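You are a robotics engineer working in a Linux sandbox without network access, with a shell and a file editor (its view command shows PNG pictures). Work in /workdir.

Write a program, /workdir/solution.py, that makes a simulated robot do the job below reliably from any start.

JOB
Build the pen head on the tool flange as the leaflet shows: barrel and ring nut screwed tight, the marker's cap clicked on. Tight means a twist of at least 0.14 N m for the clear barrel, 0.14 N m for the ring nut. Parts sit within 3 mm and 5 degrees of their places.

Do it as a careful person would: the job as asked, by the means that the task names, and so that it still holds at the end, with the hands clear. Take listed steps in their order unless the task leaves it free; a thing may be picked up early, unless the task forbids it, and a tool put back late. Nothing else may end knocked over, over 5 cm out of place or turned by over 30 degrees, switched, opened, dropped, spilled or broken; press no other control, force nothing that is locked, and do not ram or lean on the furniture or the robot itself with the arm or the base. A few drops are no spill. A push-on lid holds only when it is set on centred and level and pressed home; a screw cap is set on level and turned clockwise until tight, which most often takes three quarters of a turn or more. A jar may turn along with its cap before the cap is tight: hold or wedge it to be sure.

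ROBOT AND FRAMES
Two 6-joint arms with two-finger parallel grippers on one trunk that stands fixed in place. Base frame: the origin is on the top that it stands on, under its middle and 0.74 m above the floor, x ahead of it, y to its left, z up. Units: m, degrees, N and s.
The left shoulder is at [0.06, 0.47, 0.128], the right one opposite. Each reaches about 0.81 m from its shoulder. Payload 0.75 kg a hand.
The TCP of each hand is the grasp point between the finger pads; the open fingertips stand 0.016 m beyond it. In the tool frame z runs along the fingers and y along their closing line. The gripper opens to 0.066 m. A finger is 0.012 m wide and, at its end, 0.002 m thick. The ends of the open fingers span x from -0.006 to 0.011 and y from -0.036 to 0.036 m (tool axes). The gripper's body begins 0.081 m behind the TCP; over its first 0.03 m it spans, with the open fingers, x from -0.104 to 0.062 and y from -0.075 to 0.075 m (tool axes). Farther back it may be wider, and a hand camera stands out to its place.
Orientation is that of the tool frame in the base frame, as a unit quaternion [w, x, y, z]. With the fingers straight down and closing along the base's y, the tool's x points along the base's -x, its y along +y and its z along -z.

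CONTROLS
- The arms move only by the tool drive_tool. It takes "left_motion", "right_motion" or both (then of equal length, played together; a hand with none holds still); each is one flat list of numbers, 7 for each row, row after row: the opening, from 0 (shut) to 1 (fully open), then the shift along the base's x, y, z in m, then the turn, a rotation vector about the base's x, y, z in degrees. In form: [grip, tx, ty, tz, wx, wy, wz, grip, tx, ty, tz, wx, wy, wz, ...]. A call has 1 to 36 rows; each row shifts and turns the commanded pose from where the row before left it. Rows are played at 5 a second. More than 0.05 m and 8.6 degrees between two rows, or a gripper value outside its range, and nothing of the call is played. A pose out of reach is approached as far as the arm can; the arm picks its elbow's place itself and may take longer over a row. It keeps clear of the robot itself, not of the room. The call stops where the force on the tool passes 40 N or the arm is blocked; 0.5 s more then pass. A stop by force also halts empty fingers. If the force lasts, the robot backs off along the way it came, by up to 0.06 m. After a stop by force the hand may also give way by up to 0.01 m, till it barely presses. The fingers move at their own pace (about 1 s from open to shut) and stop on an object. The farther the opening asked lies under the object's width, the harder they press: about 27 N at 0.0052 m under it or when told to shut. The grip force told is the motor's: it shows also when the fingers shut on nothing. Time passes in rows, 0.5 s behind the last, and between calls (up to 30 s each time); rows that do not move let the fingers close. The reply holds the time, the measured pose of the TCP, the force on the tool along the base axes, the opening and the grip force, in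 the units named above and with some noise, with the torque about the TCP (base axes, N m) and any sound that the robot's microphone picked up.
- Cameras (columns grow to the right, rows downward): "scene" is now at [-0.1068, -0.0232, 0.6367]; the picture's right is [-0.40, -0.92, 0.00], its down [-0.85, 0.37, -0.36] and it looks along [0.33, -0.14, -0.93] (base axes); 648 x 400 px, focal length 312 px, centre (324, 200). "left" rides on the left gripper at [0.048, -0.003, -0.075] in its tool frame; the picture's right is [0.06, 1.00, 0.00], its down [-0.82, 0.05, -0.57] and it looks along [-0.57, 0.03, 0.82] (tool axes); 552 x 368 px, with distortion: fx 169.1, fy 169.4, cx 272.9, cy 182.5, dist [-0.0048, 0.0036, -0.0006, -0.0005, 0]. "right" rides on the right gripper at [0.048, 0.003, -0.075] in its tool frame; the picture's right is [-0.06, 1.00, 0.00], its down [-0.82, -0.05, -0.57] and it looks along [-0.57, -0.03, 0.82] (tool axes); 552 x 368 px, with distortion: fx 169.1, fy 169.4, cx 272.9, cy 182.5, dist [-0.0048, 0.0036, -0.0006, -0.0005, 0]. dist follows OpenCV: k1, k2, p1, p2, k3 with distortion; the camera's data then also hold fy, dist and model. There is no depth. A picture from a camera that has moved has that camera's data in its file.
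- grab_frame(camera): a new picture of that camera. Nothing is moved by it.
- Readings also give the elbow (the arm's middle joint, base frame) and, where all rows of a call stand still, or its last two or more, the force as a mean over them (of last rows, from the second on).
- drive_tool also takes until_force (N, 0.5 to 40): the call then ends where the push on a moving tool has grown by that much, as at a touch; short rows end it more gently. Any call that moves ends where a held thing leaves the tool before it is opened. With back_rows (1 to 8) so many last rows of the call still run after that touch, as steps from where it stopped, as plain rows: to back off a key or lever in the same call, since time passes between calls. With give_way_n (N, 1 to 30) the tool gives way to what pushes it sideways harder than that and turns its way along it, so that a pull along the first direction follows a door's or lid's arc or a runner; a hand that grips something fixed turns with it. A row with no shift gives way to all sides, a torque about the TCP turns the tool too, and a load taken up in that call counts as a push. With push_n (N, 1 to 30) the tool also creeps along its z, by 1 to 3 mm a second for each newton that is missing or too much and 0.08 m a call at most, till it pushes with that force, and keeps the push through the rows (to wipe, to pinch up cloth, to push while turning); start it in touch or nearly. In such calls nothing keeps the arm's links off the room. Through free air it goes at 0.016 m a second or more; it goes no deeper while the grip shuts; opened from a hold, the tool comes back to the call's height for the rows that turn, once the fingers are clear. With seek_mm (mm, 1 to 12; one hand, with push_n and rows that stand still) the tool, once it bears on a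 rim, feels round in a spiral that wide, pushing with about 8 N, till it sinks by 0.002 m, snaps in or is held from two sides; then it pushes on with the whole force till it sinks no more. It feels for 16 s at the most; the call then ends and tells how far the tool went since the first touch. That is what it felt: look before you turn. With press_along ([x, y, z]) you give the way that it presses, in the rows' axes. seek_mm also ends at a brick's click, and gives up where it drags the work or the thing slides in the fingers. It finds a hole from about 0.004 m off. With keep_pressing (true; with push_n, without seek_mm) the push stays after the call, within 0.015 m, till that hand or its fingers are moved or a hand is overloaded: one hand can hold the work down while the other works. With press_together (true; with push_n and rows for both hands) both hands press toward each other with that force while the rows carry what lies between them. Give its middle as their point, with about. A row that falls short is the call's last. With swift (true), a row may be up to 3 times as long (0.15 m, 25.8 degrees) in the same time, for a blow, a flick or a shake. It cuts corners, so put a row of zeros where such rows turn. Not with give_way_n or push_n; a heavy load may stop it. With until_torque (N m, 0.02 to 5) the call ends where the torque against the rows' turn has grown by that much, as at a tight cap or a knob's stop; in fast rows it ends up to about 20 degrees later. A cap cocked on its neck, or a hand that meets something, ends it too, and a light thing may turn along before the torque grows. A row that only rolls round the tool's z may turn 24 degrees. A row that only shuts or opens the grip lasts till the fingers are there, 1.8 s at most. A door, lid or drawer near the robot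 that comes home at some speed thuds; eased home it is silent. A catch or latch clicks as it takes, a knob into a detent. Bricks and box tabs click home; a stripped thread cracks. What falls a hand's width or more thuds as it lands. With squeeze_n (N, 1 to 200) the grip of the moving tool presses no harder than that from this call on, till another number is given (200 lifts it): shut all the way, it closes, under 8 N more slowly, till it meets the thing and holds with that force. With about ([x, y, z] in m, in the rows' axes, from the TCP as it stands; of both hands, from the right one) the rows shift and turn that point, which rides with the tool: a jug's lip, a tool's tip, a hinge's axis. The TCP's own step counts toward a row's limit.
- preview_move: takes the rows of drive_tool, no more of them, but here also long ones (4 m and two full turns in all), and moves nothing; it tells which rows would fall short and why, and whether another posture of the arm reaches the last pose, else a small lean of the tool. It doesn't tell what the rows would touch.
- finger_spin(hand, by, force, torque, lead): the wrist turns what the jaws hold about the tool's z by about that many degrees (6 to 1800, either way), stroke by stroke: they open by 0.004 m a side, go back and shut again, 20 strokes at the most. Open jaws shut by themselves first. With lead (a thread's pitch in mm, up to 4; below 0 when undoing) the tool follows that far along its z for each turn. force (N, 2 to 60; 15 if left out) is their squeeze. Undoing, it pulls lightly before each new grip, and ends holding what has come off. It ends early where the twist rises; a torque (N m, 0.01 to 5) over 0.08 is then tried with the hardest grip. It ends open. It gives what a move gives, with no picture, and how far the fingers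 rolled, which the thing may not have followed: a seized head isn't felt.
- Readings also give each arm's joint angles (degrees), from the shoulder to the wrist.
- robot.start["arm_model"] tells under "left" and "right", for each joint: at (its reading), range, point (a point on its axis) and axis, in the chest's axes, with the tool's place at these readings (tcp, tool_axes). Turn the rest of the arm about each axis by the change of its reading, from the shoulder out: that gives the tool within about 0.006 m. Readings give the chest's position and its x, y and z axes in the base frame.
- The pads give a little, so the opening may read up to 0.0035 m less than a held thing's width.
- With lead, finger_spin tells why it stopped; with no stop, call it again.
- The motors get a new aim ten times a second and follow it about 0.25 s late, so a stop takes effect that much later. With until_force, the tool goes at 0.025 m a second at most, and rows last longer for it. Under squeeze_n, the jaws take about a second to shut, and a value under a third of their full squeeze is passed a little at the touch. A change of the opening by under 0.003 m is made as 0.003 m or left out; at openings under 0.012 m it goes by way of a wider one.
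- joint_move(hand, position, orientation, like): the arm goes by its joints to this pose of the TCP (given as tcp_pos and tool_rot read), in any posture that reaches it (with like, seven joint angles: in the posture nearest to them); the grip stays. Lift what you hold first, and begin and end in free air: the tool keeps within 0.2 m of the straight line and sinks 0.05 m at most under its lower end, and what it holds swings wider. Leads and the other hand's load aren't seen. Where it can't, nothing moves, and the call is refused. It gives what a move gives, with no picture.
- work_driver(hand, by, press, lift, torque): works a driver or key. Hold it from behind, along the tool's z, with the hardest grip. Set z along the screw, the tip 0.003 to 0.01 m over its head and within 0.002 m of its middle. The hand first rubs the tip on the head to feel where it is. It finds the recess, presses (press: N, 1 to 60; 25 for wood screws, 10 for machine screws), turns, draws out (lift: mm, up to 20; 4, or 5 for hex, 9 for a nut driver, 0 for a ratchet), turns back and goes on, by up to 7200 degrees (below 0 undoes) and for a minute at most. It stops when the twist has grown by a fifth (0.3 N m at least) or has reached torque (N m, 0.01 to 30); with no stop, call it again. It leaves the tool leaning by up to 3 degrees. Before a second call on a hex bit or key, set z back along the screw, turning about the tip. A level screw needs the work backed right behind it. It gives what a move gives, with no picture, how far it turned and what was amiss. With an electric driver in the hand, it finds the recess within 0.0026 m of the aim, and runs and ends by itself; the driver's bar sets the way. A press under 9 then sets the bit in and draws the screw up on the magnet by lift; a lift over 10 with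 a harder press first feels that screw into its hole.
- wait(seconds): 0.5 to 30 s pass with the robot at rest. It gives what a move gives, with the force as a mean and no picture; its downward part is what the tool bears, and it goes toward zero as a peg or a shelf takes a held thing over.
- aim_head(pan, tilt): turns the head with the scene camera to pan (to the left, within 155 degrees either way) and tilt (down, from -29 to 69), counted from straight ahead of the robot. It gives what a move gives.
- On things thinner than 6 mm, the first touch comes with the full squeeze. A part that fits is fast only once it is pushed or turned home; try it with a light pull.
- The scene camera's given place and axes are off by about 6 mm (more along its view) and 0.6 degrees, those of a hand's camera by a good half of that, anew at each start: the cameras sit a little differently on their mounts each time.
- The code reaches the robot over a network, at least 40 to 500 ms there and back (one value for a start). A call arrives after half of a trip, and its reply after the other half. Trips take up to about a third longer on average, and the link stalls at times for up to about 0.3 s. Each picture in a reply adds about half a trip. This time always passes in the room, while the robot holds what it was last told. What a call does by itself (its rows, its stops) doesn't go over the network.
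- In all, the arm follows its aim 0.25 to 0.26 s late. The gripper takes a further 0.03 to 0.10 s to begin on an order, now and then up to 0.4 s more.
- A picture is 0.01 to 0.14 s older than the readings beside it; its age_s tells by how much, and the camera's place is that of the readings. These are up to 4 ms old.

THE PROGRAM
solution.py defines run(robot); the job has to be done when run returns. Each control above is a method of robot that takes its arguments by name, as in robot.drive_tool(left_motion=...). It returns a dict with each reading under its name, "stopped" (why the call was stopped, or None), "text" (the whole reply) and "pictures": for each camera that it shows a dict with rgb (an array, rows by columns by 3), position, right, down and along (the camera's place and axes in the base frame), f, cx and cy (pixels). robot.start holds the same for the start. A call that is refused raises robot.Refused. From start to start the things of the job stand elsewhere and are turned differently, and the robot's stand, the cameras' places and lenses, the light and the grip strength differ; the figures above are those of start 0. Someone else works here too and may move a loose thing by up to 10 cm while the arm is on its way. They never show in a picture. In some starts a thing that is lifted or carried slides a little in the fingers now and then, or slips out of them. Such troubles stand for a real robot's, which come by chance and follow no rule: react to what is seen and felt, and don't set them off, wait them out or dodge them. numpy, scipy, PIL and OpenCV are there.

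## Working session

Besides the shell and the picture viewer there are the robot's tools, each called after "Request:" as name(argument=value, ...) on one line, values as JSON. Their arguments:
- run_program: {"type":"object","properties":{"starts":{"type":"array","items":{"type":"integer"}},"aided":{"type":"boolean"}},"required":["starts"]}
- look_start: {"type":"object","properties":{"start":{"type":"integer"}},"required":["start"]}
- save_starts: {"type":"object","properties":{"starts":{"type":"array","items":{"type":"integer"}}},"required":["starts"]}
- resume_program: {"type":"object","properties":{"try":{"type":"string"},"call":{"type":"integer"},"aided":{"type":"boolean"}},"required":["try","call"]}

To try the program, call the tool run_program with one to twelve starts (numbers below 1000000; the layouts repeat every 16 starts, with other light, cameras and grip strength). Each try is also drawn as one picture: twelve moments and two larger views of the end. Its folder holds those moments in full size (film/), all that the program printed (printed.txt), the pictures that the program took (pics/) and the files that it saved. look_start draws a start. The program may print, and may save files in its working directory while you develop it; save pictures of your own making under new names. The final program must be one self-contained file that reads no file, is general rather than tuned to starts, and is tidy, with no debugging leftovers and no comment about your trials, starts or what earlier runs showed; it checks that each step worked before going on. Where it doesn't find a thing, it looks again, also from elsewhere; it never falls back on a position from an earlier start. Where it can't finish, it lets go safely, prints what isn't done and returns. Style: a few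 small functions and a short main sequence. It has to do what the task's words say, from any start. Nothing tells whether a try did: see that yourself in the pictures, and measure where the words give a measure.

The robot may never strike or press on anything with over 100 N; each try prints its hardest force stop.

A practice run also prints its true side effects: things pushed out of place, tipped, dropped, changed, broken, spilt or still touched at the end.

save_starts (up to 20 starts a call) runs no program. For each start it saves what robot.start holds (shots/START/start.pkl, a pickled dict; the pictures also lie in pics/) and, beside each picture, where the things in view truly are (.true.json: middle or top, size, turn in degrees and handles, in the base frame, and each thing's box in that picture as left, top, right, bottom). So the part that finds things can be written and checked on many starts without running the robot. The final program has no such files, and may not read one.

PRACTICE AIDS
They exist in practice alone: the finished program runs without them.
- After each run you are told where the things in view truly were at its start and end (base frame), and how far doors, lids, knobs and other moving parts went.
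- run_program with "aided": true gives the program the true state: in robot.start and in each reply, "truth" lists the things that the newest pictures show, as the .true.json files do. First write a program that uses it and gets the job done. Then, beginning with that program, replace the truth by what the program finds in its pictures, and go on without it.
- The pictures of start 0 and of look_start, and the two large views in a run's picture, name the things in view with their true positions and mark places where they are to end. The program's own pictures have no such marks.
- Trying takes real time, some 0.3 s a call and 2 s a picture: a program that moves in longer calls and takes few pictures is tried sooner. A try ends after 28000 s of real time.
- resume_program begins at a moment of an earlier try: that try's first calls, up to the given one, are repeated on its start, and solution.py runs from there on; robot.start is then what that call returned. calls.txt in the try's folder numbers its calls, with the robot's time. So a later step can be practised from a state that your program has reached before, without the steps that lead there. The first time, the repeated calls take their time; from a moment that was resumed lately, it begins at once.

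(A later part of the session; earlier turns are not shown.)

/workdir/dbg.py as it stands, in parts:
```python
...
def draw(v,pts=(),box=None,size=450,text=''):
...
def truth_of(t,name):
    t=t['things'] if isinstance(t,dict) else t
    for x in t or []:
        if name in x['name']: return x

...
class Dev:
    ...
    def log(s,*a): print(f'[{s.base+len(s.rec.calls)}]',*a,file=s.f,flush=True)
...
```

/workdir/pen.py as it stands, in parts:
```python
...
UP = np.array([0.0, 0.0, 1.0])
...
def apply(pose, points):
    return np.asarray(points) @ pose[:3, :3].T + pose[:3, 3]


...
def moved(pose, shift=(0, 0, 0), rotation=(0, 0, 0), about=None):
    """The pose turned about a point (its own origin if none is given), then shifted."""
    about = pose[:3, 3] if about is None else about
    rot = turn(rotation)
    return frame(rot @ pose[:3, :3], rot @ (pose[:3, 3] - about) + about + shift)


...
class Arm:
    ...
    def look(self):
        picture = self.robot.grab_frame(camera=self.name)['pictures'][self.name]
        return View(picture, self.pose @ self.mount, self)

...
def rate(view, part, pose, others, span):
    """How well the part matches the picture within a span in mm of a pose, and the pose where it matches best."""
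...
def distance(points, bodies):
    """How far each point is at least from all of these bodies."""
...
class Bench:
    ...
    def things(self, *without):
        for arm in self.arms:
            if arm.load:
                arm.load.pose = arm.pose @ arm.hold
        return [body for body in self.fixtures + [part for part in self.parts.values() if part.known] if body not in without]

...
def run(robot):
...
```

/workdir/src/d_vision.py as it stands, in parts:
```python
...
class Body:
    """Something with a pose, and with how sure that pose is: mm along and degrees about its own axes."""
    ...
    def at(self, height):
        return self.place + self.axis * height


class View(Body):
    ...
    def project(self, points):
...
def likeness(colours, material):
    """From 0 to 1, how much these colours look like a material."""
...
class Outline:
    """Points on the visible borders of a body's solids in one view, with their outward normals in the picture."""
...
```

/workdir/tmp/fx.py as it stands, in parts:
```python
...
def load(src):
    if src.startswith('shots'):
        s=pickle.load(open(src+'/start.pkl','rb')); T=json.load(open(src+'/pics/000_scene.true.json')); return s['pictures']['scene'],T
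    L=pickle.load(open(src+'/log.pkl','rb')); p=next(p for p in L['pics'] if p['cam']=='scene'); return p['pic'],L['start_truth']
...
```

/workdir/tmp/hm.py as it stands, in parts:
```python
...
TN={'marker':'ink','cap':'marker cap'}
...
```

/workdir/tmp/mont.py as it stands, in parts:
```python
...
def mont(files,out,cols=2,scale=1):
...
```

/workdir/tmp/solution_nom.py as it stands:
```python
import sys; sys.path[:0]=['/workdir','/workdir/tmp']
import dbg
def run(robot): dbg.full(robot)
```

View /workdir/runs/067_start900/film.png

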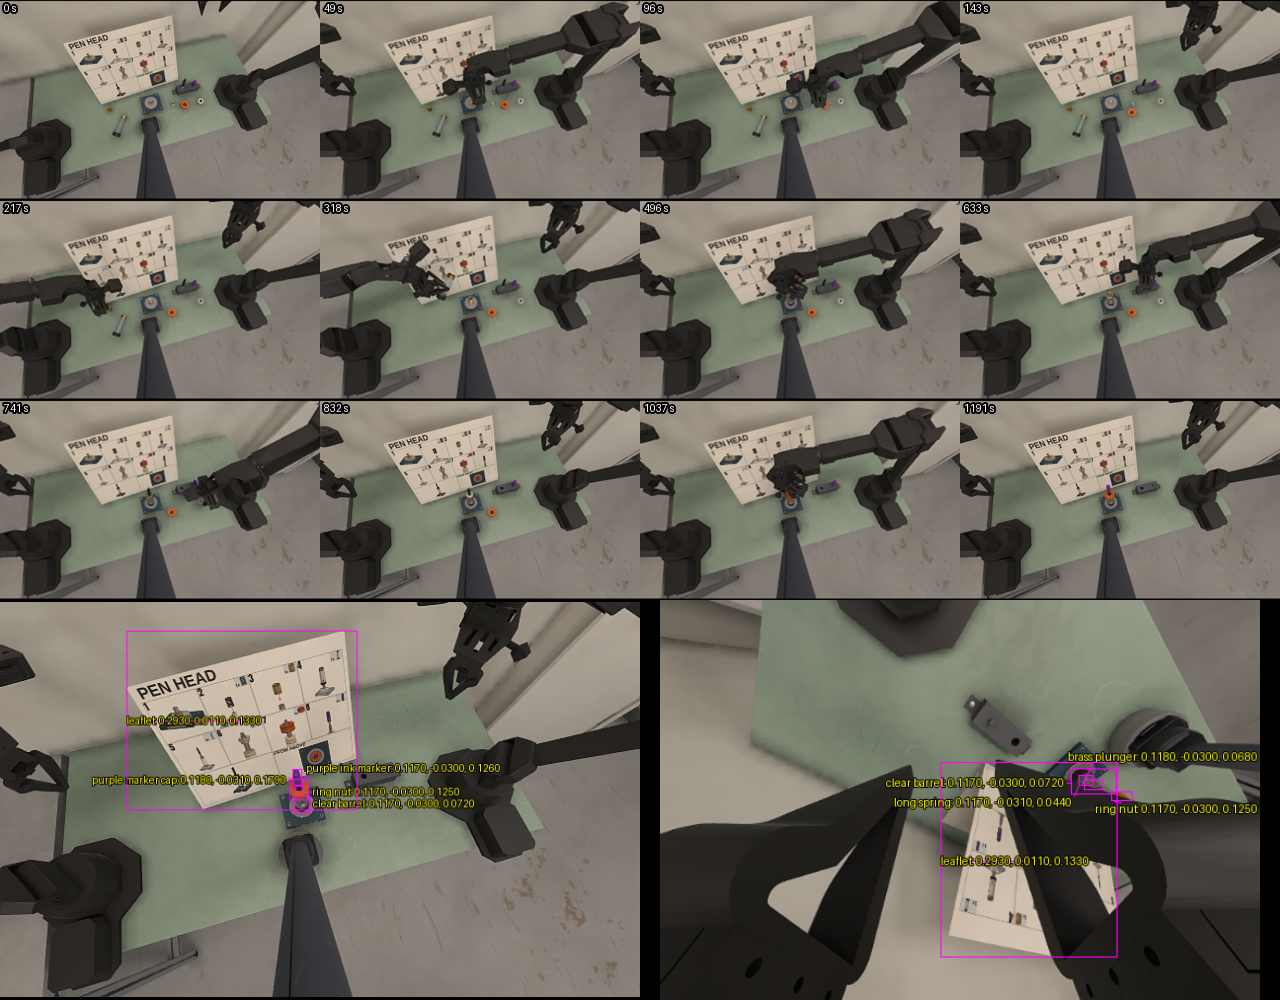

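```bash
cd /workdir && ls runs/067_start900/pics/*.png | xargs -n1 basename | tr '\n' ' ' | cut -c1-1500; echo; cat tmp/mont.py | head -20
```

```text
000_left.png 000_right.png 000_scene.png 008_scene.png 011_left.png 013_left.png 016_left.png 018_left.png 021_left.png 023_left.png 028_right.png 031_right.png 033_right.png 036_right.png 038_right.png 041_right.png 045_scene.png 053_right.png 060_right.png 083_scene.png 088_right.png 092_right.png 101_right.png 107_right.png 157_scene.png 163_left.png 169_left.png 191_left.png 192_right.png 196_left.png 197_right.png 213_left.png 214_right.png 216_left.png 217_right.png 225_left.png 226_right.png 232_scene.png 237_left.png 244_left.png 265_right.png 266_left.png 269_right.png 270_left.png 286_left.png 287_right.png 293_left.png 294_right.png 325_left.png 326_right.png 333_left.png 334_right.png 335_left.png 336_right.png 349_left.png 350_right.png 355_left.png 356_right.png 430_left.png 431_right.png 436_scene.png 441_right.png 447_right.png 472_left.png 473_right.png 478_left.png 479_right.png 495_left.png 496_right.png 503_left.png 504_right.png 522_left.png 523_right.png 529_scene.png 533_right.png 536_right.png 543_right.png 549_right.png 573_left.png 574_right.png 583_left.png 584_right.png 603_left.png 604_right.png 624_left.png 625_right.png 634_scene.png 639_right.png 646_right.png 666_left.png 667_right.png 672_left.png 673_right.png 693_left.png 694_right.png 698_left.png 699_right.png 783_left.png 784_right.png 792_scene.png 797_right.png 801_right.png 819_left.png 820_right.png 827_left.png 828_right.png 855_left.png 856_right.png 

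import sys, cv2, numpy as np
def mont(files,out,cols=2,scale=1):
    ims=[cv2.imread(f) if isinstance(f,str) else f for f in files]
    H=max(i.shape[0] for i in ims); W=max(i.shape[1] for i in ims)
    res=[]
    for f,i in zip(files,ims):
        c=np.zeros((H,W,3),np.uint8); c[:i.shape[0],:i.shape[1]]=i
        if isinstance(f,str): cv2.putText(c,f.split('/')[-1],(3,14),0,0.5,(0,255,255),1)
        res.append(c)
    while len(res)%cols: res.append(np.zeros((H,W,3),np.uint8))
    m=np.vstack([np.hstack(res[k:k+cols]) for k in range(0,len(res),cols)])
    if scale!=1: m=cv2.resize(m,None,fx=scale,fy=scale,interpolation=cv2.INTER_CUBIC if scale>1 else cv2.INTER_AREA)
    cv2.imwrite(out,m)
if __name__=='__main__': mont(sys.argv[3:],'/workdir/tmp/m.png',int(sys.argv[1]),float(sys.argv[2]))
```

```bash
cd /workdir && P=runs/067_start900/pics; python3 tmp/mont.py 2 1 $P/045_scene.png $P/053_right.png $P/060_right.png $P/083_scene.png $P/088_right.png $P/101_right.png
```

```text
(no output)
```

View /workdir/tmp/m.png

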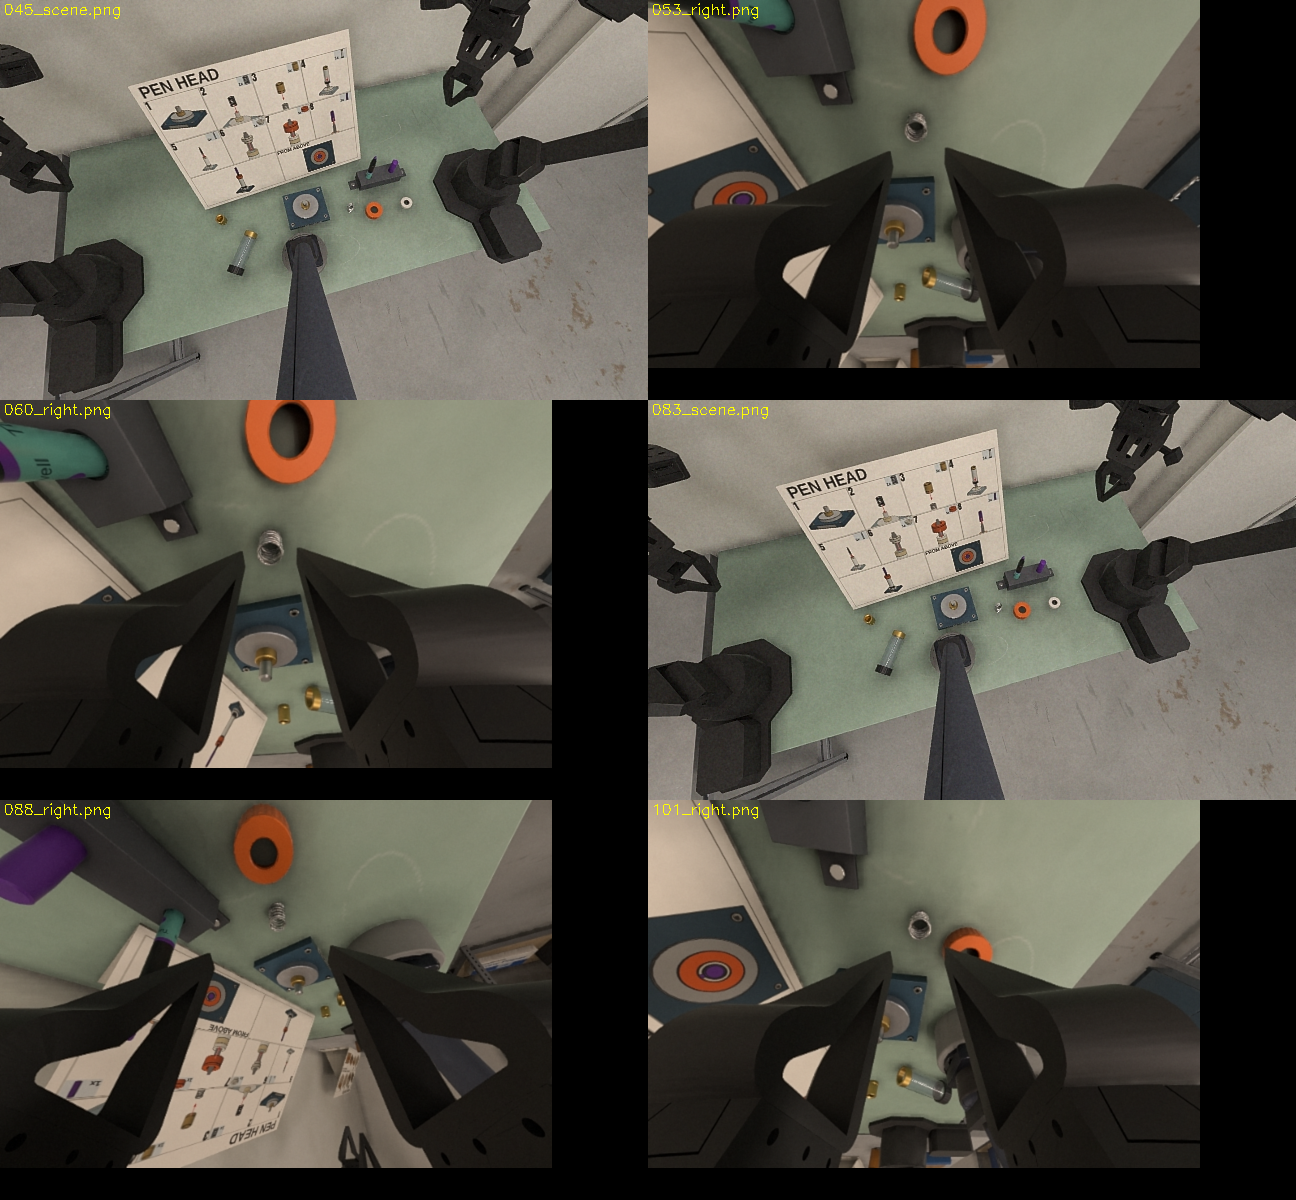

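```bash
cd /workdir; cp tmp/solution_nom.py solution.py
```

```text
(no output)
```

Request:
run_program(starts=[900,905], aided=true)

```text
start 900: the program ran to its end; ended at 1106 s after 756 calls; force stops 0; side effects: none; picture: runs/068_start900/film.png
truly, at the start (base frame, m): long spring middle [0.086, -0.136, 0.012], turned 104.0 degrees; brass plunger middle [0.139, 0.176, 0.012], turned 139.0 degrees; purple ink marker middle [0.147, -0.2, 0.068], turned -90.0 degrees; guide bush middle [0.061, -0.274, 0.008], turned -143.0 degrees; clear barrel middle [0.046, 0.136, 0.017], turned -32.0 degrees; ring nut middle [0.064, -0.19, 0.01], turned 105.0 degrees; purple marker cap middle [0.148, -0.26, 0.057], turned -90.0 degrees; leaflet middle [0.293, 0.011, 0.133], turned -85.0 degrees
truly, at the end (base frame, m): long spring middle [0.116, -0.03, 0.044], turned 32.0 degrees; brass plunger middle [0.117, -0.029, 0.068], turned -168.0 degrees; purple ink marker middle [0.117, -0.03, 0.126], turned -132.0 degrees; clear barrel middle [0.117, -0.03, 0.072], turned 94.0 degrees; ring nut middle [0.117, -0.03, 0.125], turned -120.0 degrees; purple marker cap middle [0.118, -0.03, 0.179], turned -90.0 degrees; leaflet middle [0.293, 0.011, 0.133], turned -85.0 degrees; light switch rocker middle [0.435, -0.63, 0.403], turned to 7.0 degrees (shut -7.0, open 7.0)
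truly, parts that move: light switch rocker turns from -7 (shut) to 7 (open) degrees: 7 at the start, 7 to 7 on the way, 7 at the end
The pen head is built.

start 905: the program ran to its end; ended at 1856 s after 2082 calls; force stops 0; side effects: none; picture: runs/068_start905/film.png
truly, at the start (base frame, m): long spring middle [0.135, 0.184, 0.012], turned -130.0 degrees; brass plunger middle [0.088, 0.107, 0.012], turned 111.0 degrees; purple ink marker middle [0.147, -0.2, 0.068], turned -90.0 degrees; guide bush middle [0.158, 0.081, 0.008], turned 36.0 degrees; clear barrel middle [0.088, -0.15, 0.017], turned -65.0 degrees; ring nut middle [0.108, -0.358, 0.01], turned 6.0 degrees; purple marker cap middle [0.148, -0.26, 0.057], turned -90.0 degrees; leaflet middle [0.348, -0.01, 0.133], turned -89.0 degrees
truly, at the end (base frame, m): long spring middle [0.117, -0.029, 0.044], turned -85.0 degrees; brass plunger middle [0.117, -0.03, 0.068], turned 162.0 degrees; purple ink marker middle [0.117, -0.03, 0.126], turned -118.0 degrees; clear barrel middle [0.117, -0.03, 0.072], turned 7.0 degrees; ring nut middle [0.117, -0.03, 0.125], turned -27.0 degrees; purple marker cap middle [0.118, -0.031, 0.179], turned -120.0 degrees; leaflet middle [0.348, -0.01, 0.133], turned -89.0 degrees; light switch rocker middle [0.435, -0.63, 0.403], turned to 7.0 degrees (shut -7.0, open 7.0)
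truly, parts that move: light switch rocker turns from -7 (shut) to 7 (open) degrees: 7 at the start, 7 to 7 on the way, 7 at the end
The pen head is built.
```

```bash
cd /workdir && cp pen.py solution.py; grep -n "TROUBLE\|SEEK\|tighten\|snap" runs/068_start90*/out.txt | cut -c1-170; grep -B24 -A3 -m1 "does not go in" runs/068_start900/out.txt | cut -c1-170
```

```text
runs/068_start900/out.txt:14:[47]   TROUBLE in pick : the spring is no longer where it was seen
runs/068_start900/out.txt:170:[342]     tighten 0.25
runs/068_start900/out.txt:211:[423]     SEEK [-2.9 -2.7 62.7] ax[1.  2.1]  it sank and bears again, or is held fro
runs/068_start900/out.txt:326:[656]     tighten 0.37
runs/068_start900/out.txt:360:[740]     drive right EVENT snap 
runs/068_start900/out.txt:361:[741]     push_until_snap True n5
runs/068_start905/out.txt:11:[41]   TROUBLE in pick : the spring is no longer where it was seen
runs/068_start905/out.txt:174:[360]     tighten 0.44
runs/068_start905/out.txt:218:[451]     SEEK [ 3.2 -2.1 60.8] ax[-0.4 -1.4] None
runs/068_start905/out.txt:290:[1835]   TROUBLE in set_in : the nut sits askew in the fingers
runs/068_start905/out.txt:365:[1986]     tighten 0.34
runs/068_start905/out.txt:399:[2066]     drive right EVENT snap 
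runs/068_start905/out.txt:400:[2067]     push_until_snap True n5
```

```bash
cd /workdir && P=runs/067_start900/pics; python3 - <<'E'
import json,glob
P='runs/067_start900/pics/'
for n in '286_left 287_right 293_left 294_right 325_left 326_right 333_left 334_right 335_left 336_right 349_left 350_right 355_left 356_right'.split():
    j=json.load(open(P+n+'.json')); print(n,[round(x*1000,1) for x in j['position']],{k:v for k,v in j.items() if k in('clock','call')})
E
python3 tmp/mont.py 3 0.8 $P/286_left.png $P/293_left.png $P/325_left.png $P/333_left.png $P/349_left.png $P/355_left.png; awk '$1>=225 && $1<=300' runs/067_start900/calls.txt | awk '{printf "%s:%s:%s ", $1,$2,substr($4,1,1)}'; echo; sed -n 5,16p runs/068_start900/out.txt | cut -c1-150;  sed -n 5,13p runs/068_start905/out.txt | cut -c1-150; sed -n 272,300p runs/068_start905/out.txt | cut -c1-170
```

```text
286_left [117.4, 180.8, 221.7] {}
287_right [83.0, -57.1, 275.4] {}
293_left [117.2, 180.9, 221.3] {}
294_right [83.4, -57.7, 261.2] {}
325_left [116.2, 142.8, 219.6] {}
326_right [77.9, -31.6, 267.5] {}
333_left [115.9, 142.5, 219.4] {}
334_right [74.1, -35.7, 257.9] {}
335_left [115.8, 142.5, 219.3] {}
336_right [74.1, -35.5, 258.0] {}
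349_left [115.1, 142.3, 219.0] {}
350_right [75.0, -34.3, 210.0] {}
355_left [115.2, 142.2, 219.1] {}
356_right [73.5, -33.6, 209.9] {}
225:315.4:p 226:318.3:d 227:319.9:d 228:320.2:p 229:320.4:p 230:323.7:d 231:324.8:d 232:325.0:g 233:325.3:g 234:327.0:d 235:328.1:d 236:328.3:g 237:328.5:g 238:329.7:d 239:331.6:d 240:332.5:d 241:333.9:d 242:335.4:d 243:337.5:d 244:337.8:p 245:340.5:d 246:340.8:p 247:340.9:p 248:344.2:d 249:345.8:d 250:346.1:p 251:349.0:d 252:349.2:g 253:349.4:g 254:350.9:d 255:351.9:d 256:352.9:d 257:353.8:d 258:354.0:g 259:354.3:g 260:355.7:d 261:356.6:d 262:357.7:d 263:358.8:d 264:359.7:d 265:360.6:d 266:361.7:d 267:363.0:d 268:363.9:d 269:365.1:d 270:366.2:d 271:367.1:d 272:368.2:d 273:369.9:d 274:370.2:p 275:373.5:d 276:375.0:d 277:376.5:d 278:377.8:d 279:379.1:d 280:380.2:d 281:381.2:d 282:382.5:d 283:383.4:d 284:383.7:p 285:383.9:p 286:386.2:d 287:386.7:p 288:389.8:d 289:389.9:g 290:390.2:g 291:392.3:d 292:393.4:d 293:394.3:d 294:395.2:d 295:396.1:d 296:396.3:g 297:396.6:g 298:397.3:g 299:397.6:g 300:399.1:d 
[36]     find barrel [-115.7  192.5   18.5] ax[ 49.6 -28.6] T[-114.6  191.    18.7] t92
[36]     find bush [ -44.7 -252.6    9.9] ax[-45.  26.] T[ -50.  -247.6    4.6] t0
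[36]     find plunger [ 20.2 207.4  -0. ] ax[0. 0.] T[ 21.7 206.   -0.1] t0
[36]     find spring [ -30.4 -107.3   -0. ] ax[0. 0.] T[ -31.3 -106.     0. ] t0
[36] pick  spring
[41]     begin take the spring: right n5 [  91. -136.   27.] yaw270 pitch-0
[42]   fit1 spring s0.57 [ -30.1 -106.2   -0.1] ax[ 0. -0.] T[ -31.3 -106.     0. ] t0
[45]     begin take the spring: right n3 [  91. -135.   27.] yaw260 pitch-0
[46]     settle True n1 gap[ 0.1  1.  -0.7] 0.4
[47]   TROUBLE in pick : the spring is no longer where it was seen
[47] PRINT Setback: the spring is no longer where it was seen.
[47] back_off 
[36]     find barrel [-49.4 -77.4  18.5] ax[ 23.3 -52.3] T[-49.6 -74.4  18.7] t92
[36]     find bush [ 41.8 112.5   0.1] ax[0. 0.] T[ 40.7 111.   -0.1] t0
[36]     find plunger [-28.6 139.2   0. ] ax[0. 0.] T[-29.3 137.   -0.1] t0
[36]     find spring [ 17.4 215.2   0. ] ax[0. 0.] T[ 17.7 214.    0. ] t0
[36] pick  spring
[40]     begin take the spring: left n4 [143. 186.  27.] yaw110 pitch-0
[41]   TROUBLE in pick : the spring is no longer where it was seen
[41] PRINT Setback: the spring is no longer where it was seen.
[41] back_off 
[572]     find nut [  -9.1 -333.4    0.1] ax[0. 0.] T[  -9.3 -328.    -0.1] t0
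[572] pick  nut
[1296]     begin take the nut: right n724 [ 120. -351.   22.] yaw250 pitch-15
[1297]   fit60 nut s0.69 [  -9.6 -328.9   -0.8] ax[-0. -0.] T[  -9.3 -328.    -0. ] t0
[1809]     begin take the nut: right n512 [ 119. -347.   23.] yaw250 pitch-10
[1812]     settle True n3 gap[-0.2 -0.2 -0.5] 0.4
[1813]   fit61 nut s0.65 [ -10.5 -329.3   -0.9] ax[-0. -0.] T[  -9.3 -328.    -0. ] t0
[1814]     settle True n1 gap[-1.  -0.1 -0.7] 0.8
[1817]     glide True n3 gap[ 1.1  0.3 -0.6] f[-0.1, 0.8, 1.8]
[1819]     settle True n2 gap[-0.2  0.3  0.5] 0.7
[1820]     close_on right w0.0391 F22.5
[1824]     glide True n4 gap[ 0.3  0.5 -1. ] f[0.1, 0.5, -3.2] foot 45.0
[1824] set_in  right
[1830]     try_travel nut route [ 118 -348  100] [ 150 -250  231] [134 -22 231] [134 -22 231]
[1830]     begin set the nut in: right n6 [134. -22. 141.] yaw210 pitch-10
[1833]     begin watch: left n3 [ 80.  50. 265.] yaw120 pitch35
[1835]   fit62 nut s0.49 [  0.2   3.8 201.2] ax[0.2 0.6] T[  2.7   5.9 203. ] t30 flange s0.99
[1835]   fit63 nut s0.61 [  2.5   6.1 201.1] ax[-8.  -8.2] T[  4.1   7.4 203.2] t30 flange s0.99
[1835]   TROUBLE in set_in : the nut sits askew in the fingers
[1835] PRINT Setback: the nut sits askew in the fingers.
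[1835] back_off 
[1843]     glide True n4 gap[ 0.7 -0.8  1.2] f[-0.4, -5.5, -2.3] foot 223.4
[1843] MARK pre_nut_1843
[1843] put_down  right
[1848]     try_travel nut route [132 -19 249] [ 150 -250  249] [  53 -156  100] [  53 -156   55]
[1848]     begin put the nut down: right n5 [  53. -156.   25.] yaw330 pitch-21
[1856]     glide True n8 gap[ 0.1 -1.3 -0.4] f[-2.9, 0.9, 7.2] foot -0.5
[1862]     glide True n5 gap[ 0.6 -0.8 -1.4] f[-1.3, 4.6, -0.4]
[1862] locate  nut
```

View /workdir/tmp/m.png

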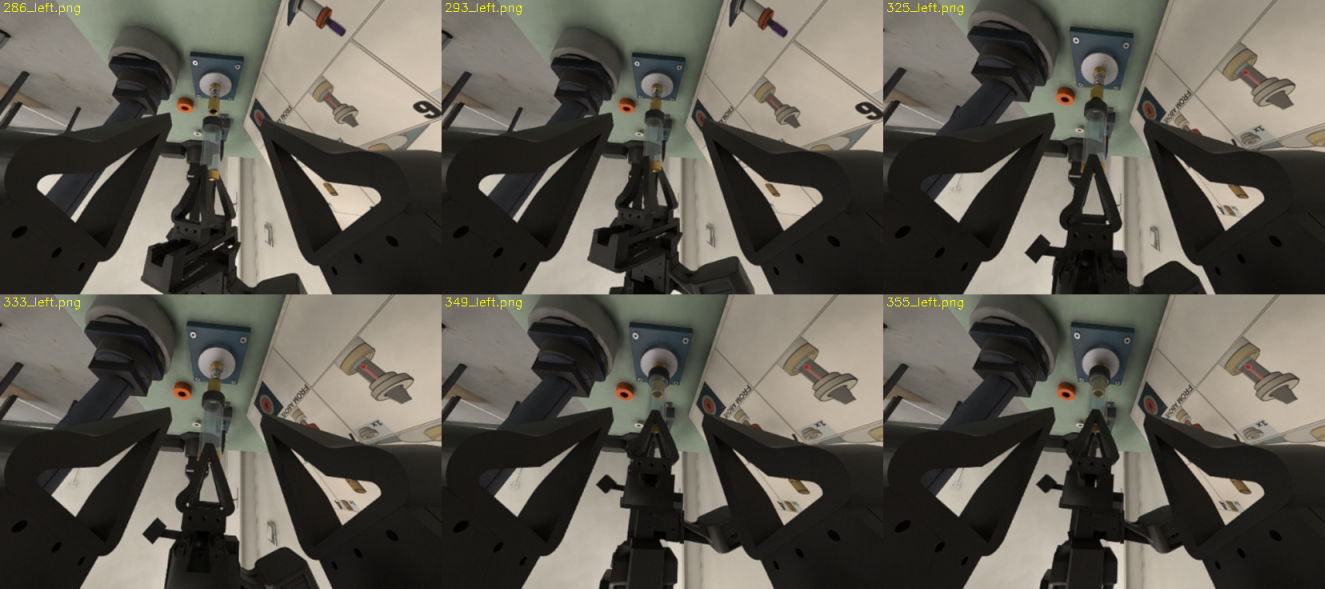

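```bash
cd /workdir && sed -n 86,112p src/d_zparts.py; grep -n "def match" -A32 src/d_vision.py; grep -n "steel" src/d_vision.py; cat tmp/hm.py | head -40
```

```text
def patches(view, part, others, count=10):
    """The pixels where the part's colour stands out most as a patch of its size, away from things of like colour."""
    grid = lattice((250, 480, 0), 2).reshape(251, 481, 3) + [0.175 - 0.05 * part.is_long, 0, min(part.mark, part.radius)]
    pixels, steep = view.project(grid), unit(grid - view.place)[..., 2] < -0.5
    seen = likeness(sample(view.image, pixels), part.colour) * (view.inside(pixels) & steep)
    taken = np.zeros(seen.shape, np.uint8)
    if seen.any():
        alike = LOOKALIKES.get(part.colour, (part.colour, 'white'))
        hits = first_hit(view, pixels[seen > 0], others + view.fingers, through=())
        taken[seen > 0] = [hit is not None and hit.material in alike for hit in hits]
    seen[cv2.dilate(taken, np.ones((7, 7))) > 0] = 0
    core, wide = (cv2.GaussianBlur(seen, (0, 0), k * part.patch / (2 * MM)) for k in (0.8, 2))
    score = core - 1.5 * wide
    peaks = (score > 0.02) & (score == cv2.dilate(score, np.ones((11, 11))))
    return pixels[peaks][np.argsort(-score[peaks])][:count]


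def rate(view, part, pose, others, span):
    """How well the part matches the picture within a span in mm of a pose, and the pose where it matches best."""
    body, shifts = Body(part.solids, pose), lattice((span, span, 0), 1)
    outline = Outline(view, body, [body, *others], through=())
    if len(outline.points) < 6:
        return 0.0, pose
    scores = outline.match(shifts)
    return scores.max(), moved(pose, shifts[scores.argmax()])

193:    def match(self, shifts):
194-        """For each shift, how far each material's colour is inside its outline and not outside. One material scores
195-        up to 1; each further one adds to that if it is there and takes away if it is not."""
196-        inner, outer = (sample(self.view.image, pixels) for pixels in self.flanks(shifts, 1.3, 2))
197-        score = 0.3
198-        for material in set(self.materials):
199-            own = self.materials == material
200-            gain = np.clip(likeness(inner[own], material) - likeness(outer[own], material), -1, 1)
201-            score += gain.sum(0) / (own.sum() + 1) - (0.15 if material == 'clear' else 0.3)
202-        return score
203-
204-
205-def outlines(views, bodies, scene):
206-    found = [Outline(view, body, scene) for view in views for body in bodies]
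207-    return [outline for outline in found if len(outline.points)]
208-
209-
210-def lattice(spans, step):
211-    return np.array(list(itertools.product(*[np.arange(-(s // step), s // step + 1) * step for s in spans]))) * MM
212-
213-
214-def slide(views, body, others, spans, step):
215-    """Shift a body to where its outline meets the strongest edges; spans and step in mm, along the base's axes."""
216-    grid, seen = lattice(spans, step), outlines(views, [body], [body, *others])
217-    if seen:
218-        body.pose = moved(body.pose, grid[np.argmax(sum(outline.response(grid) for outline in seen))])
219-
220-
221-def fit(views, bodies, others=(), reaches=(4, 3, 2, 1.5, 1.5)):
222-    """Adjust cameras and bodies, each within its doubt, until outlines lie on edges. Each body gets its support:
223-    the share of its outline that does."""
224-    movers = [*views, *bodies]
225-    slot = {mover: slice(6 * i, 6 * i + 6) for i, mover in enumerate(movers)}
11:    'clear': (-0.5, -0.5, 1.0), 'steel': (0.0, 0.0, 0.0), 'hole': (0.0, 0.0, 0.0),
14:PALE = (None, 'white', 'metal', 'steel', 'clear', 'hole', 'purple')
15:LOOKALIKES = {'white': PALE, 'steel': (*PALE, 'black'), 'teal': ('blue', 'white'), 'brass': ('brass',)}
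105:        'white': grey * ramp(level, 130, 160), 'steel': grey * ramp(level, 40, 70),
import sys; sys.path.insert(0,'/workdir')
from dbg import *
from multiprocessing import Pool
# hm.py RUNGLOB part... : replay measure() and compare with the truth
TN={'marker':'ink','cap':'marker cap'}
def axis_of(L):
    for p in L['pics'][::-1]:
        t=truth_of(p['truth'],'barrel')
        if t and t['tilt']<1 and abs(t['centre'][2]-0.072)<0.001: return np.r_[t['centre'][:2],0]
def renew(b):
    for p in pen.make_parts():
        q=b.parts[p.name]; q.__dict__.update({k:v for k,v in p.__dict__.items() if k not in('pose','prior','known','doubt','ruled_out')})
    b.flange.solids=pen.FLANGE
class Replay:
    def __init__(s,L,k): s.L=L; s.k=k
    def grab_frame(s,camera):
        for p in s.L['pics'][s.k:s.k+2]:
            if p['cam']==camera: return dict(pictures={camera:p['pic']})
def load(L,s):
    b,args=pickle.loads(s['state']); b.robot=Replay(L,s['pic']); renew(b)
    for a in b.arms: a.robot=b.robot
    return b,args
def one(run):
    L=pickle.load(open(run+'/log.pkl','rb')); o=axis_of(L); out=[]; count={}
    if o is None: return out
    for s in L['snaps']:
        if s['fn']!='measure': continue
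        b,args=load(L,s); part=args[0]
        if part.name not in sys.argv[2:]: continue
        held=b.holder(part); count[part.name]=count.get(part.name,0)+1
        if held and count[part.name]>6: continue
        t=truth_of(L['pics'][s['pic']]['truth'],TN.get(part.name,part.name)) or truth_of(L['pics'][s['pic']+1]['truth'],TN.get(part.name,part.name))
        if not t: continue
        true=np.array(t['centre'])-o+b.flange.place
        b.things()
        if held and os.environ.get('FRESH','1')=='1':
            rng=np.random.default_rng(s['fit']); part.pose=moved(part.pose,true-part.at(part.length/2)+rng.normal(0,1*MM,3)); held.hold=inverse(held.pose)@part.pose
        pen.measure(b,*args,**s['kw'])
        side=held.side if held else 0
        out.append((part.name,run[-7:],s['fit'],side,(part.at(part.length/2)-true)*1000,part.support,t['tilt'],np.degrees(angle(part.axis,UP)),(true-b.flange.place)[2]*1000-part.length*500))
```

```bash
cd /workdir && sed -n 95,112p src/d_vision.py; cat > tmp/sr.py <<'E'
import sys; sys.path[:0]=['/workdir','/workdir/tmp']
from hm import *
def one(run):
    out=[]
    try: L=pickle.load(open(run+'/log.pkl','rb'))
    except Exception: return out
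    for s in L.get('snaps',[]):
        if s['fn']!='refine': continue
        try: b,args=load(L,s)
        except Exception as e: return out
        arm,part=args
        if part in b.racked: continue
        t=truth_of(L['pics'][s['pic']]['truth'],TN.get(part.name,part.name))
        v=arm.look(); others=b.things(part)
        sc,pose=rate(v,part,part.pose,others,10)
        err=np.linalg.norm((np.array(t['centre'])-part.at(part.length/2))[:2])*1000 if t else -1
        err2=np.linalg.norm((np.array(t['centre'])-apply(pose,UP*part.length/2))[:2])*1000 if t else -1
        neg=[]
        if part.name=='spring':
            for sh in ([.03,0,0],[-.03,0,0],[0,.03,0],[0,-.03,0]):
                p=moved(part.pose,sh)
                if distance(apply(p,[UP*.01]),others)[0]>0.02: neg.append(rate(v,part,p,others,10)[0])
        out.append((part.name,run[-12:],s['call'],sc,err,err2,t['tilt'] if t else -1,neg))
    return out
if __name__=='__main__':
    runs=sorted(sum((glob.glob('/workdir/runs/'+g+'*') for g in sys.argv[1:]),[]))
    with Pool(8) as p: R=sum(p.map(one,runs),[])
    pickle.dump(R,open('/workdir/tmp/sr.pkl','wb'))
    for n in 'spring plunger barrel bush nut'.split():
        ok=[r for r in R if r[0]==n and 0<=r[4]<9]
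        print(n,len(ok),np.percentile([r[3] for r in ok],[0,2,5,10,50]).round(2),'moved',[round(r[3],2) for r in R if r[0]==n and (r[4]>20 or r[4]<0)])
    print('neg',np.percentile(sum((r[7] for r in R),[]),[50,90,97,99,100]).round(2))
    for r in R:
        if 0<=r[4]<9 and r[3]<0.36: print(r[:3],np.round(r[3:7],2))
E
python3 tmp/sr.py 039 04[2-7] 05 06
```

```text
    """From 0 to 1, how much these colours look like a material."""
    def ramp(value, none, full):
        return np.clip((value - none) / (full - none), 0, 1)

    level = colours.mean(-1) + 8
    red, blue = (colours[..., 0] - colours[..., 1]) / level, (colours[..., 2] - colours[..., 1]) / level
    grey = ramp(red + blue, -0.21, -0.09) * ramp(np.abs(red) + np.abs(blue), 0.35, 0.2)
    return {
        'orange': ramp(red, 0.4, 0.65) * ramp(blue, 0, -0.2), 'brass': ramp(blue, -0.22, -0.42) * ramp(red, 0.65, 0.48),
        'purple': ramp(red, 0.08, 0.25) * ramp(blue, 0.15, 0.4), 'teal': ramp(red, -0.22, -0.38) * ramp(level, 50, 80),
        'white': grey * ramp(level, 130, 160), 'steel': grey * ramp(level, 40, 70),
        'clear': ramp(blue - red, 0.02, 0.08) * ramp(level, 80, 105), 'black': ramp(level, 110, 75), 'hole': level / -45,
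    }[material]


def first_hit(view, pixels, bodies, through=('clear',)):
    """For each pixel, the solid that is seen there, or None."""
    rays = view.rays(pixels)
spring 253 [0.07 0.28 0.32 0.38 0.73] moved [np.float64(0.03), np.float64(0.04), np.float64(0.01), np.float64(0.06), np.float64(0.0), np.float64(0.05), np.float64(0.01), np.float64(0.06), np.float64(0.0), np.float64(0.2), np.float64(0.19), np.float64(0.01), np.float64(0.01), np.float64(0.25), np.float64(0.24), np.float64(0.33), np.float64(0.28), np.float64(0.36), np.float64(0.31), np.float64(0.31), np.float64(0.45), np.float64(0.35), np.float64(0.32), np.float64(0.29), np.float64(0.36), np.float64(0.49), np.float64(0.5), np.float64(0.36), np.float64(0.5), np.float64(0.22), np.float64(0.25), np.float64(0.16), np.float64(0.08), np.float64(0.77), np.float64(0.81), np.float64(0.06), np.float64(0.0)]
plunger 303 [0.47 0.59 0.78 0.89 1.2 ] moved [np.float64(-0.28), np.float64(-0.24), 0.0, np.float64(0.39), np.float64(0.44), np.float64(0.9), np.float64(0.83), np.float64(-0.26), np.float64(-0.25), np.float64(-0.29), np.float64(-0.27), np.float64(-0.27), np.float64(-0.25), np.float64(0.0), np.float64(-0.26), np.float64(0.07), np.float64(0.18), np.float64(-0.28), np.float64(-0.15), np.float64(0.88), np.float64(1.05), np.float64(1.09), np.float64(1.15)]
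barrel 196 [0.33 0.5  0.56 0.63 0.97] moved [np.float64(-0.45), np.float64(-0.06), np.float64(0.29), np.float64(0.11), np.float64(0.49), np.float64(0.07), np.float64(0.15), np.float64(-0.01), np.float64(0.44), np.float64(0.09), np.float64(0.16), np.float64(-0.15), np.float64(0.15), np.float64(0.26), np.float64(-0.15), np.float64(0.44), np.float64(0.41), np.float64(0.47), np.float64(0.54)]
bush 262 [0.36 0.41 0.52 1.   1.45] moved [np.float64(-0.25), np.float64(1.14), np.float64(1.23)]
nut 181 [1.08 1.11 1.15 1.18 1.31] moved [np.float64(-0.25), np.float64(-0.25), np.float64(-0.2), np.float64(-0.21), np.float64(-0.21)]
neg [0.05 0.13 0.21 0.29 0.79]
('barrel', '042_start221', 1059) [0.33 1.71 3.11 0.  ]
('spring', '056_start640', 126) [ 0.35  3.72  6.37 90.  ]
('spring', '056_start640', 132) [ 0.34  4.5   2.01 90.  ]
('spring', '056_start640', 137) [ 0.34  1.29  6.11 90.  ]
('bush', '056_start641', 642) [ 0.36  2.58  1.88 90.  ]
('spring', '056_start645', 89) [ 0.28  6.71  5.46 90.  ]
('spring', '056_start645', 385) [ 0.32  5.66  5.66 90.  ]
('spring', '056_start647', 155) [ 0.27  3.08  4.28 90.  ]
('spring', '056_start647', 479) [ 0.26  2.81  2.5  90.  ]
('spring', '057_start651', 93) [ 0.29  5.52  5.3  90.  ]
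('spring', '057_start651', 280) [ 0.28  4.07  4.48 90.  ]
('spring', '057_start651', 406) [ 0.33  3.53  5.39 90.  ]
('spring', '061_start651', 496) [ 0.29  3.12  2.29 90.  ]
('spring', '062_start651', 215) [ 0.24  5.84  4.81 90.  ]
('spring', '062_start651', 266) [ 0.33  5.92  2.69 90.  ]
('spring', '062_start651', 325) [ 0.3   5.07  1.02 90.  ]
('spring', '062_start651', 376) [ 0.3   5.32  5.51 90.  ]
('spring', '062_start651', 417) [ 0.3   3.13  2.2  90.  ]
('spring', '062_start651', 471) [ 0.36  3.22  5.74 90.  ]
('spring', '062_start651', 486) [ 0.32  6.5   6.13 90.  ]
('marker', '063_start850', 424) [ 0.35  7.34  6.02 90.  ]
('spring', '068_start900', 46) [0.07 5.17 6.05 0.  ]
```

```bash
cd /workdir && cat > tmp/sv.py <<'E'
import sys; sys.path[:0]=['/workdir','/workdir/tmp']
from hm import *
L=pickle.load(open('runs/068_start900/log.pkl','rb')); ims=[]
for s in [s for s in L['snaps'] if s['fn']=='refine'][:4]:
    b,(arm,part)=load(L,s); v=arm.look(); others=b.things(part)
    sc,pose=rate(v,part,part.pose,others,10)
    body=Body(part.solids,part.pose); o=Outline(v,body,[body,*others],through=())
    px=v.project(o.world); c=px.mean(0)
    ims.append(draw(v,[px],box=(*c,45),size=320,text=f'{s["call"]} {sc:.2f} n{len(px)}'))
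    v2=copy.copy(v); v2.image=np.repeat(likeness(v.image,'steel')[...,None]*255,3,2)
    ims.append(draw(v2,[px],box=(*c,45),size=320))
    print(c, v.image[int(c[1])-40,int(c[0])], v.image[int(c[1])-8:int(c[1])+8,int(c[0])-8:int(c[0])+8].mean((0,1)))
mont(ims,'tmp/m.png',4)
E
python3 tmp/sv.py; sed -n 18,48p src/d_vision.py
```

```text
[269.46 123.77] [159.69 168.65 148.44] [116.81 113.1  106.46]
[269.72 146.21] [175.53 169.46 148.16] [118.73 104.32  97.61]
[271.75 124.32] [159.52 175.3  154.26] [98.47 99.34 93.34]
[268.24 144.73] [158.76 176.22 155.23] [91.97 90.88 85.62]
class Body:
    """Something with a pose, and with how sure that pose is: mm along and degrees about its own axes."""

    def __init__(self, solids, pose, shift=0.0, tilt=0.0):
        self.solids = solids
        self.believe(pose, shift, tilt)

    def believe(self, pose, shift=0.0, tilt=0.0):
        self.pose = self.prior = pose
        self.doubt = np.r_[np.broadcast_to(shift, 3) * MM, np.broadcast_to(tilt, 3) * DEG] + 1e-6
        return self

    @property
    def place(self):
        return self.pose[:3, 3]

    @property
    def axis(self):
        return self.pose[:3, 2]

    def at(self, height):
        return self.place + self.axis * height


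class View(Body):
    """A picture, balanced on the table's green, and its camera."""

    def __init__(self, picture, pose, arm=None):
        super().__init__([], pose)
        self.arm = arm
        self.focal = np.array([picture['f'], picture.get('fy', picture['f'])])
```

View /workdir/tmp/m.png

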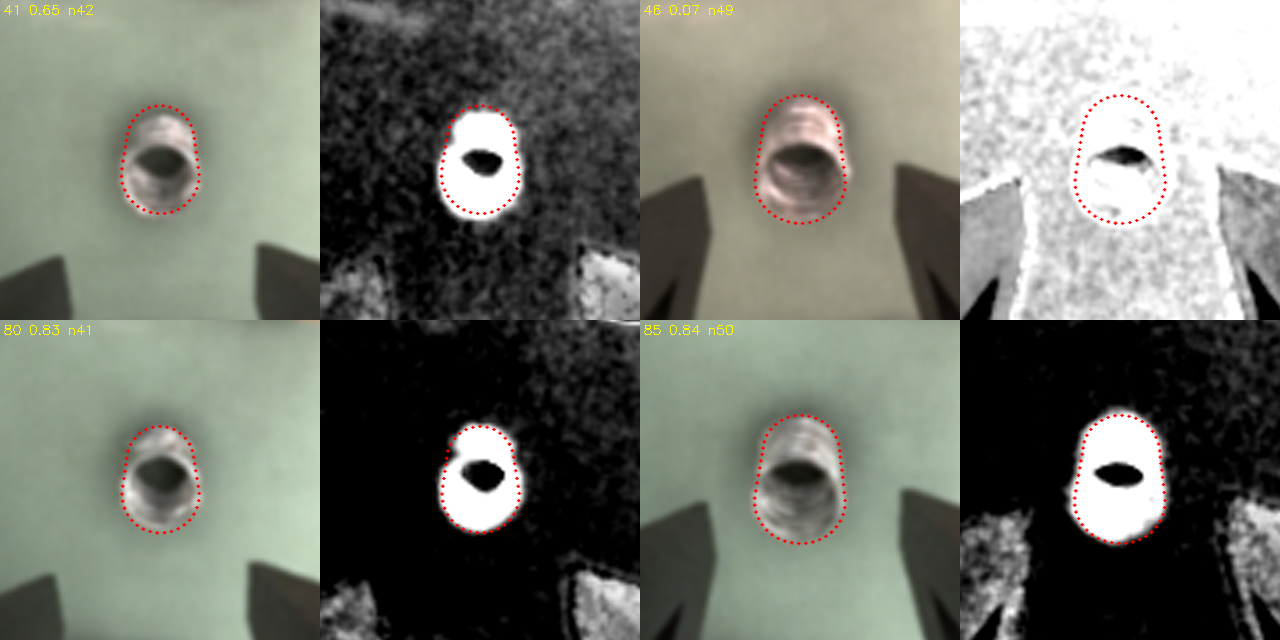

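```bash
cd /workdir && sed -n 1,16p src/d_vision.py; sed -n 42,93p src/d_vision.py
```

```text
# ---------------------------------------------------------------- seeing

TABLE_COLOUR = np.array([132.0, 148.0, 130.0])

# For each material, the mix of red, green and blue in which it stands out; with none, any change of colour counts.
CONTRAST = {
    'blue': (-1.0, 0.0, 0.0), 'metal': (1.0, 0.0, 0.0), 'brass': (1.0, 0.0, -1.0), 'orange': (0.8, -0.8, 0.0),
    'white': (0.6, 0.0, 0.4), 'black': (-0.3, -0.4, -0.3), 'purple': (0.5, -1.0, 0.5), 'teal': (-1.0, 1.0, 0.0),
    'clear': (-0.5, -0.5, 1.0), 'steel': (0.0, 0.0, 0.0), 'hole': (0.0, 0.0, 0.0),
}

PALE = (None, 'white', 'metal', 'steel', 'clear', 'hole', 'purple')
LOOKALIKES = {'white': PALE, 'steel': (*PALE, 'black'), 'teal': ('blue', 'white'), 'brass': ('brass',)}

class View(Body):
    """A picture, balanced on the table's green, and its camera."""

    def __init__(self, picture, pose, arm=None):
        super().__init__([], pose)
        self.arm = arm
        self.focal = np.array([picture['f'], picture.get('fy', picture['f'])])
        self.centre = np.array([picture['cx'], picture['cy']])
        self.lens = np.array(picture.get('dist', np.zeros(5)), float)
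        rgb = picture['rgb'].astype(np.float32)
        self.image = cv2.GaussianBlur(rgb * (TABLE_COLOUR / table_colour(rgb)).astype(np.float32), (0, 0), 0.7)
        self.fingers = [] if arm is None else [Body(fingers(arm.width), arm.pose)]

    def project(self, points):
        local = (points - self.place) @ self.pose[:3, :3]
        x, y = np.moveaxis(local[..., :2] / np.maximum(local[..., 2:], 5 * MM), -1, 0)
        k1, k2, p1, p2, _ = self.lens
        r2 = np.minimum(x * x + y * y, 5)
        radial = 1 + k1 * r2 + k2 * r2 * r2
        bent = [x * radial + 2 * p1 * x * y + p2 * (r2 + 2 * x * x), y * radial + p1 * (r2 + 2 * y * y) + 2 * p2 * x * y]
        return np.stack(bent, -1) * self.focal + self.centre

    def rays(self, pixels):
        flat = ((np.asarray(pixels, float) - self.centre) / self.focal).reshape(-1, 1, 2)
        flat = cv2.undistortPoints(flat, np.eye(3), self.lens)[:, 0]
        return (np.c_[flat, np.ones(len(flat))] @ self.pose[:3, :3].T).reshape(*np.shape(pixels)[:-1], 3)

    def on_level(self, pixels, height):
        rays = self.rays(pixels)
        return self.place + rays * (height - self.place[2]) / rays[..., 2:]

    def flow(self, points):
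        """Pixels moved per metre that each point moves, as 2 by 3 matrices."""
        return np.stack([self.project(points + d) - self.project(points) for d in np.eye(3) * 1e-5], -1) / 1e-5

    def inside(self, pixels, margin=3):
        return np.all((pixels > margin) & (pixels < np.array(self.image.shape[1::-1]) - 1 - margin), axis=-1)


def table_colour(rgb):
    small = cv2.resize(rgb, None, fx=0.25, fy=0.25, interpolation=cv2.INTER_AREA).reshape(-1, 3) + 1
    red, green, blue = np.log(small).T
    usable = (small[:, 1] > 60) & (small[:, 1] < 250) & (np.abs(red - blue) < 0.35)
    greenness = np.where(usable, green - (red + blue) / 2, -1)
    return np.median(small[greenness >= np.percentile(greenness, 95)], axis=0)


def sample(image, pixels):
    pixels = pixels.astype(np.float32)
    return cv2.remap(image, pixels[..., 0], pixels[..., 1], cv2.INTER_LINEAR, borderMode=cv2.BORDER_REPLICATE)
```

```bash
cd /workdir && cat > tmp/tc.py <<'E'
import sys; sys.path[:0]=['/workdir','/workdir/tmp']
import glob, cv2, numpy as np, pickle
from multiprocessing import Pool
def tc(rgb,cap):
    small = cv2.resize(rgb, None, fx=0.25, fy=0.25, interpolation=cv2.INTER_AREA).reshape(-1, 3) + 1
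    red, green, blue = np.log(small).T
    g=green - (red + blue) / 2
    usable = (small[:, 1] > 60) & (small[:, 1] < 250) & (np.abs(red - blue) < 0.35) & (g<cap)
    greenness = np.where(usable, g, -1)
    return np.median(small[greenness >= np.percentile(greenness, 95)], axis=0)
def one(run):
    out=[]
    for f in sorted(glob.glob(run+'/pics/*.png')):
        rgb=cv2.imread(f)[:,:,::-1].astype(np.float32)
        out.append((f,*[tc(rgb,c) for c in (9,0.3,0.27,0.24)]))
    return out
if __name__=='__main__':
    runs=sorted(sum((glob.glob('/workdir/runs/'+g+'*') for g in ('067','048','041','039')),[]))
    with Pool(8) as p: R=sum(p.map(one,runs),[])
    pickle.dump(R,open('tmp/tc.pkl','wb'))
    G=lambda c:np.log(c[1])-np.log(c[0]*c[2])/2
    for k in (1,2,3,4):
        g=np.array([G(r[k]) for r in R]); print(k,len(g),np.percentile(g,[0,.1,1,10,50,90,99,99.9,100]).round(3))
        # deviation from the same camera's median in that run
        key=[(r[0].split('/')[-3],r[0].split('_')[-1]) for r in R]; med={q:np.median([np.log(r[k]/r[k][1]) for r,kk in zip(R,key) if kk==q],0) for q in set(key)}
        d=np.array([np.abs(np.log(r[k]/r[k][1])-med[q]).max() for r,q in zip(R,key)]); print('   dev',np.percentile(d,[50,90,99,99.9,100]).round(3),(d>.06).sum(),(d>.1).sum())
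        if k in(1,4):
            for i in np.argsort(-d)[:8]: print('     ',R[i][0][14:],R[i][k].round(),round(G(R[i][k]),3),d[i].round(3))
E
python3 tmp/tc.py
```

```text
1 4847 [0.065 0.077 0.092 0.106 0.125 0.147 0.168 0.174 0.182]
   dev [0.005 0.013 0.024 0.038 0.132] 1 1
      067_start900/pics/060_right.png [80. 96. 80.] 0.182 0.132
      067_start910/pics/271_left.png [173. 190. 182.] 0.072 0.041
      039_start100/pics/221_left.png [136. 144. 124.] 0.109 0.041
      048_start603/pics/485_right.png [127. 137. 120.] 0.106 0.039
      039_start107/pics/061_left.png [124. 150. 133.] 0.159 0.039
      048_start606/pics/247_left.png [154. 170. 161.] 0.077 0.038
      048_start603/pics/585_right.png [132. 153. 137.] 0.129 0.035
      039_start107/pics/120_left.png [108. 130. 115.] 0.159 0.034
2 4847 [0.065 0.077 0.092 0.106 0.125 0.147 0.168 0.173 0.175]
   dev [0.005 0.013 0.023 0.035 0.042] 0 0
3 4847 [0.065 0.077 0.092 0.106 0.125 0.147 0.168 0.173 0.175]
   dev [0.005 0.013 0.023 0.035 0.042] 0 0
4 4847 [0.065 0.077 0.092 0.106 0.125 0.147 0.168 0.173 0.175]
   dev [0.005 0.013 0.023 0.035 0.042] 0 0
      039_start100/pics/221_left.png [136. 144. 124.] 0.109 0.042
      067_start910/pics/271_left.png [173. 190. 182.] 0.072 0.041
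      048_start603/pics/485_right.png [127. 137. 120.] 0.106 0.039
      048_start606/pics/247_left.png [154. 170. 161.] 0.077 0.038
      039_start107/pics/061_left.png [124. 150. 133.] 0.159 0.038
      048_start603/pics/585_right.png [132. 153. 137.] 0.129 0.035
      039_start100/pics/216_left.png [146. 156. 132.] 0.113 0.034
      067_start910/pics/276_left.png [182. 200. 189.] 0.073 0.033
```

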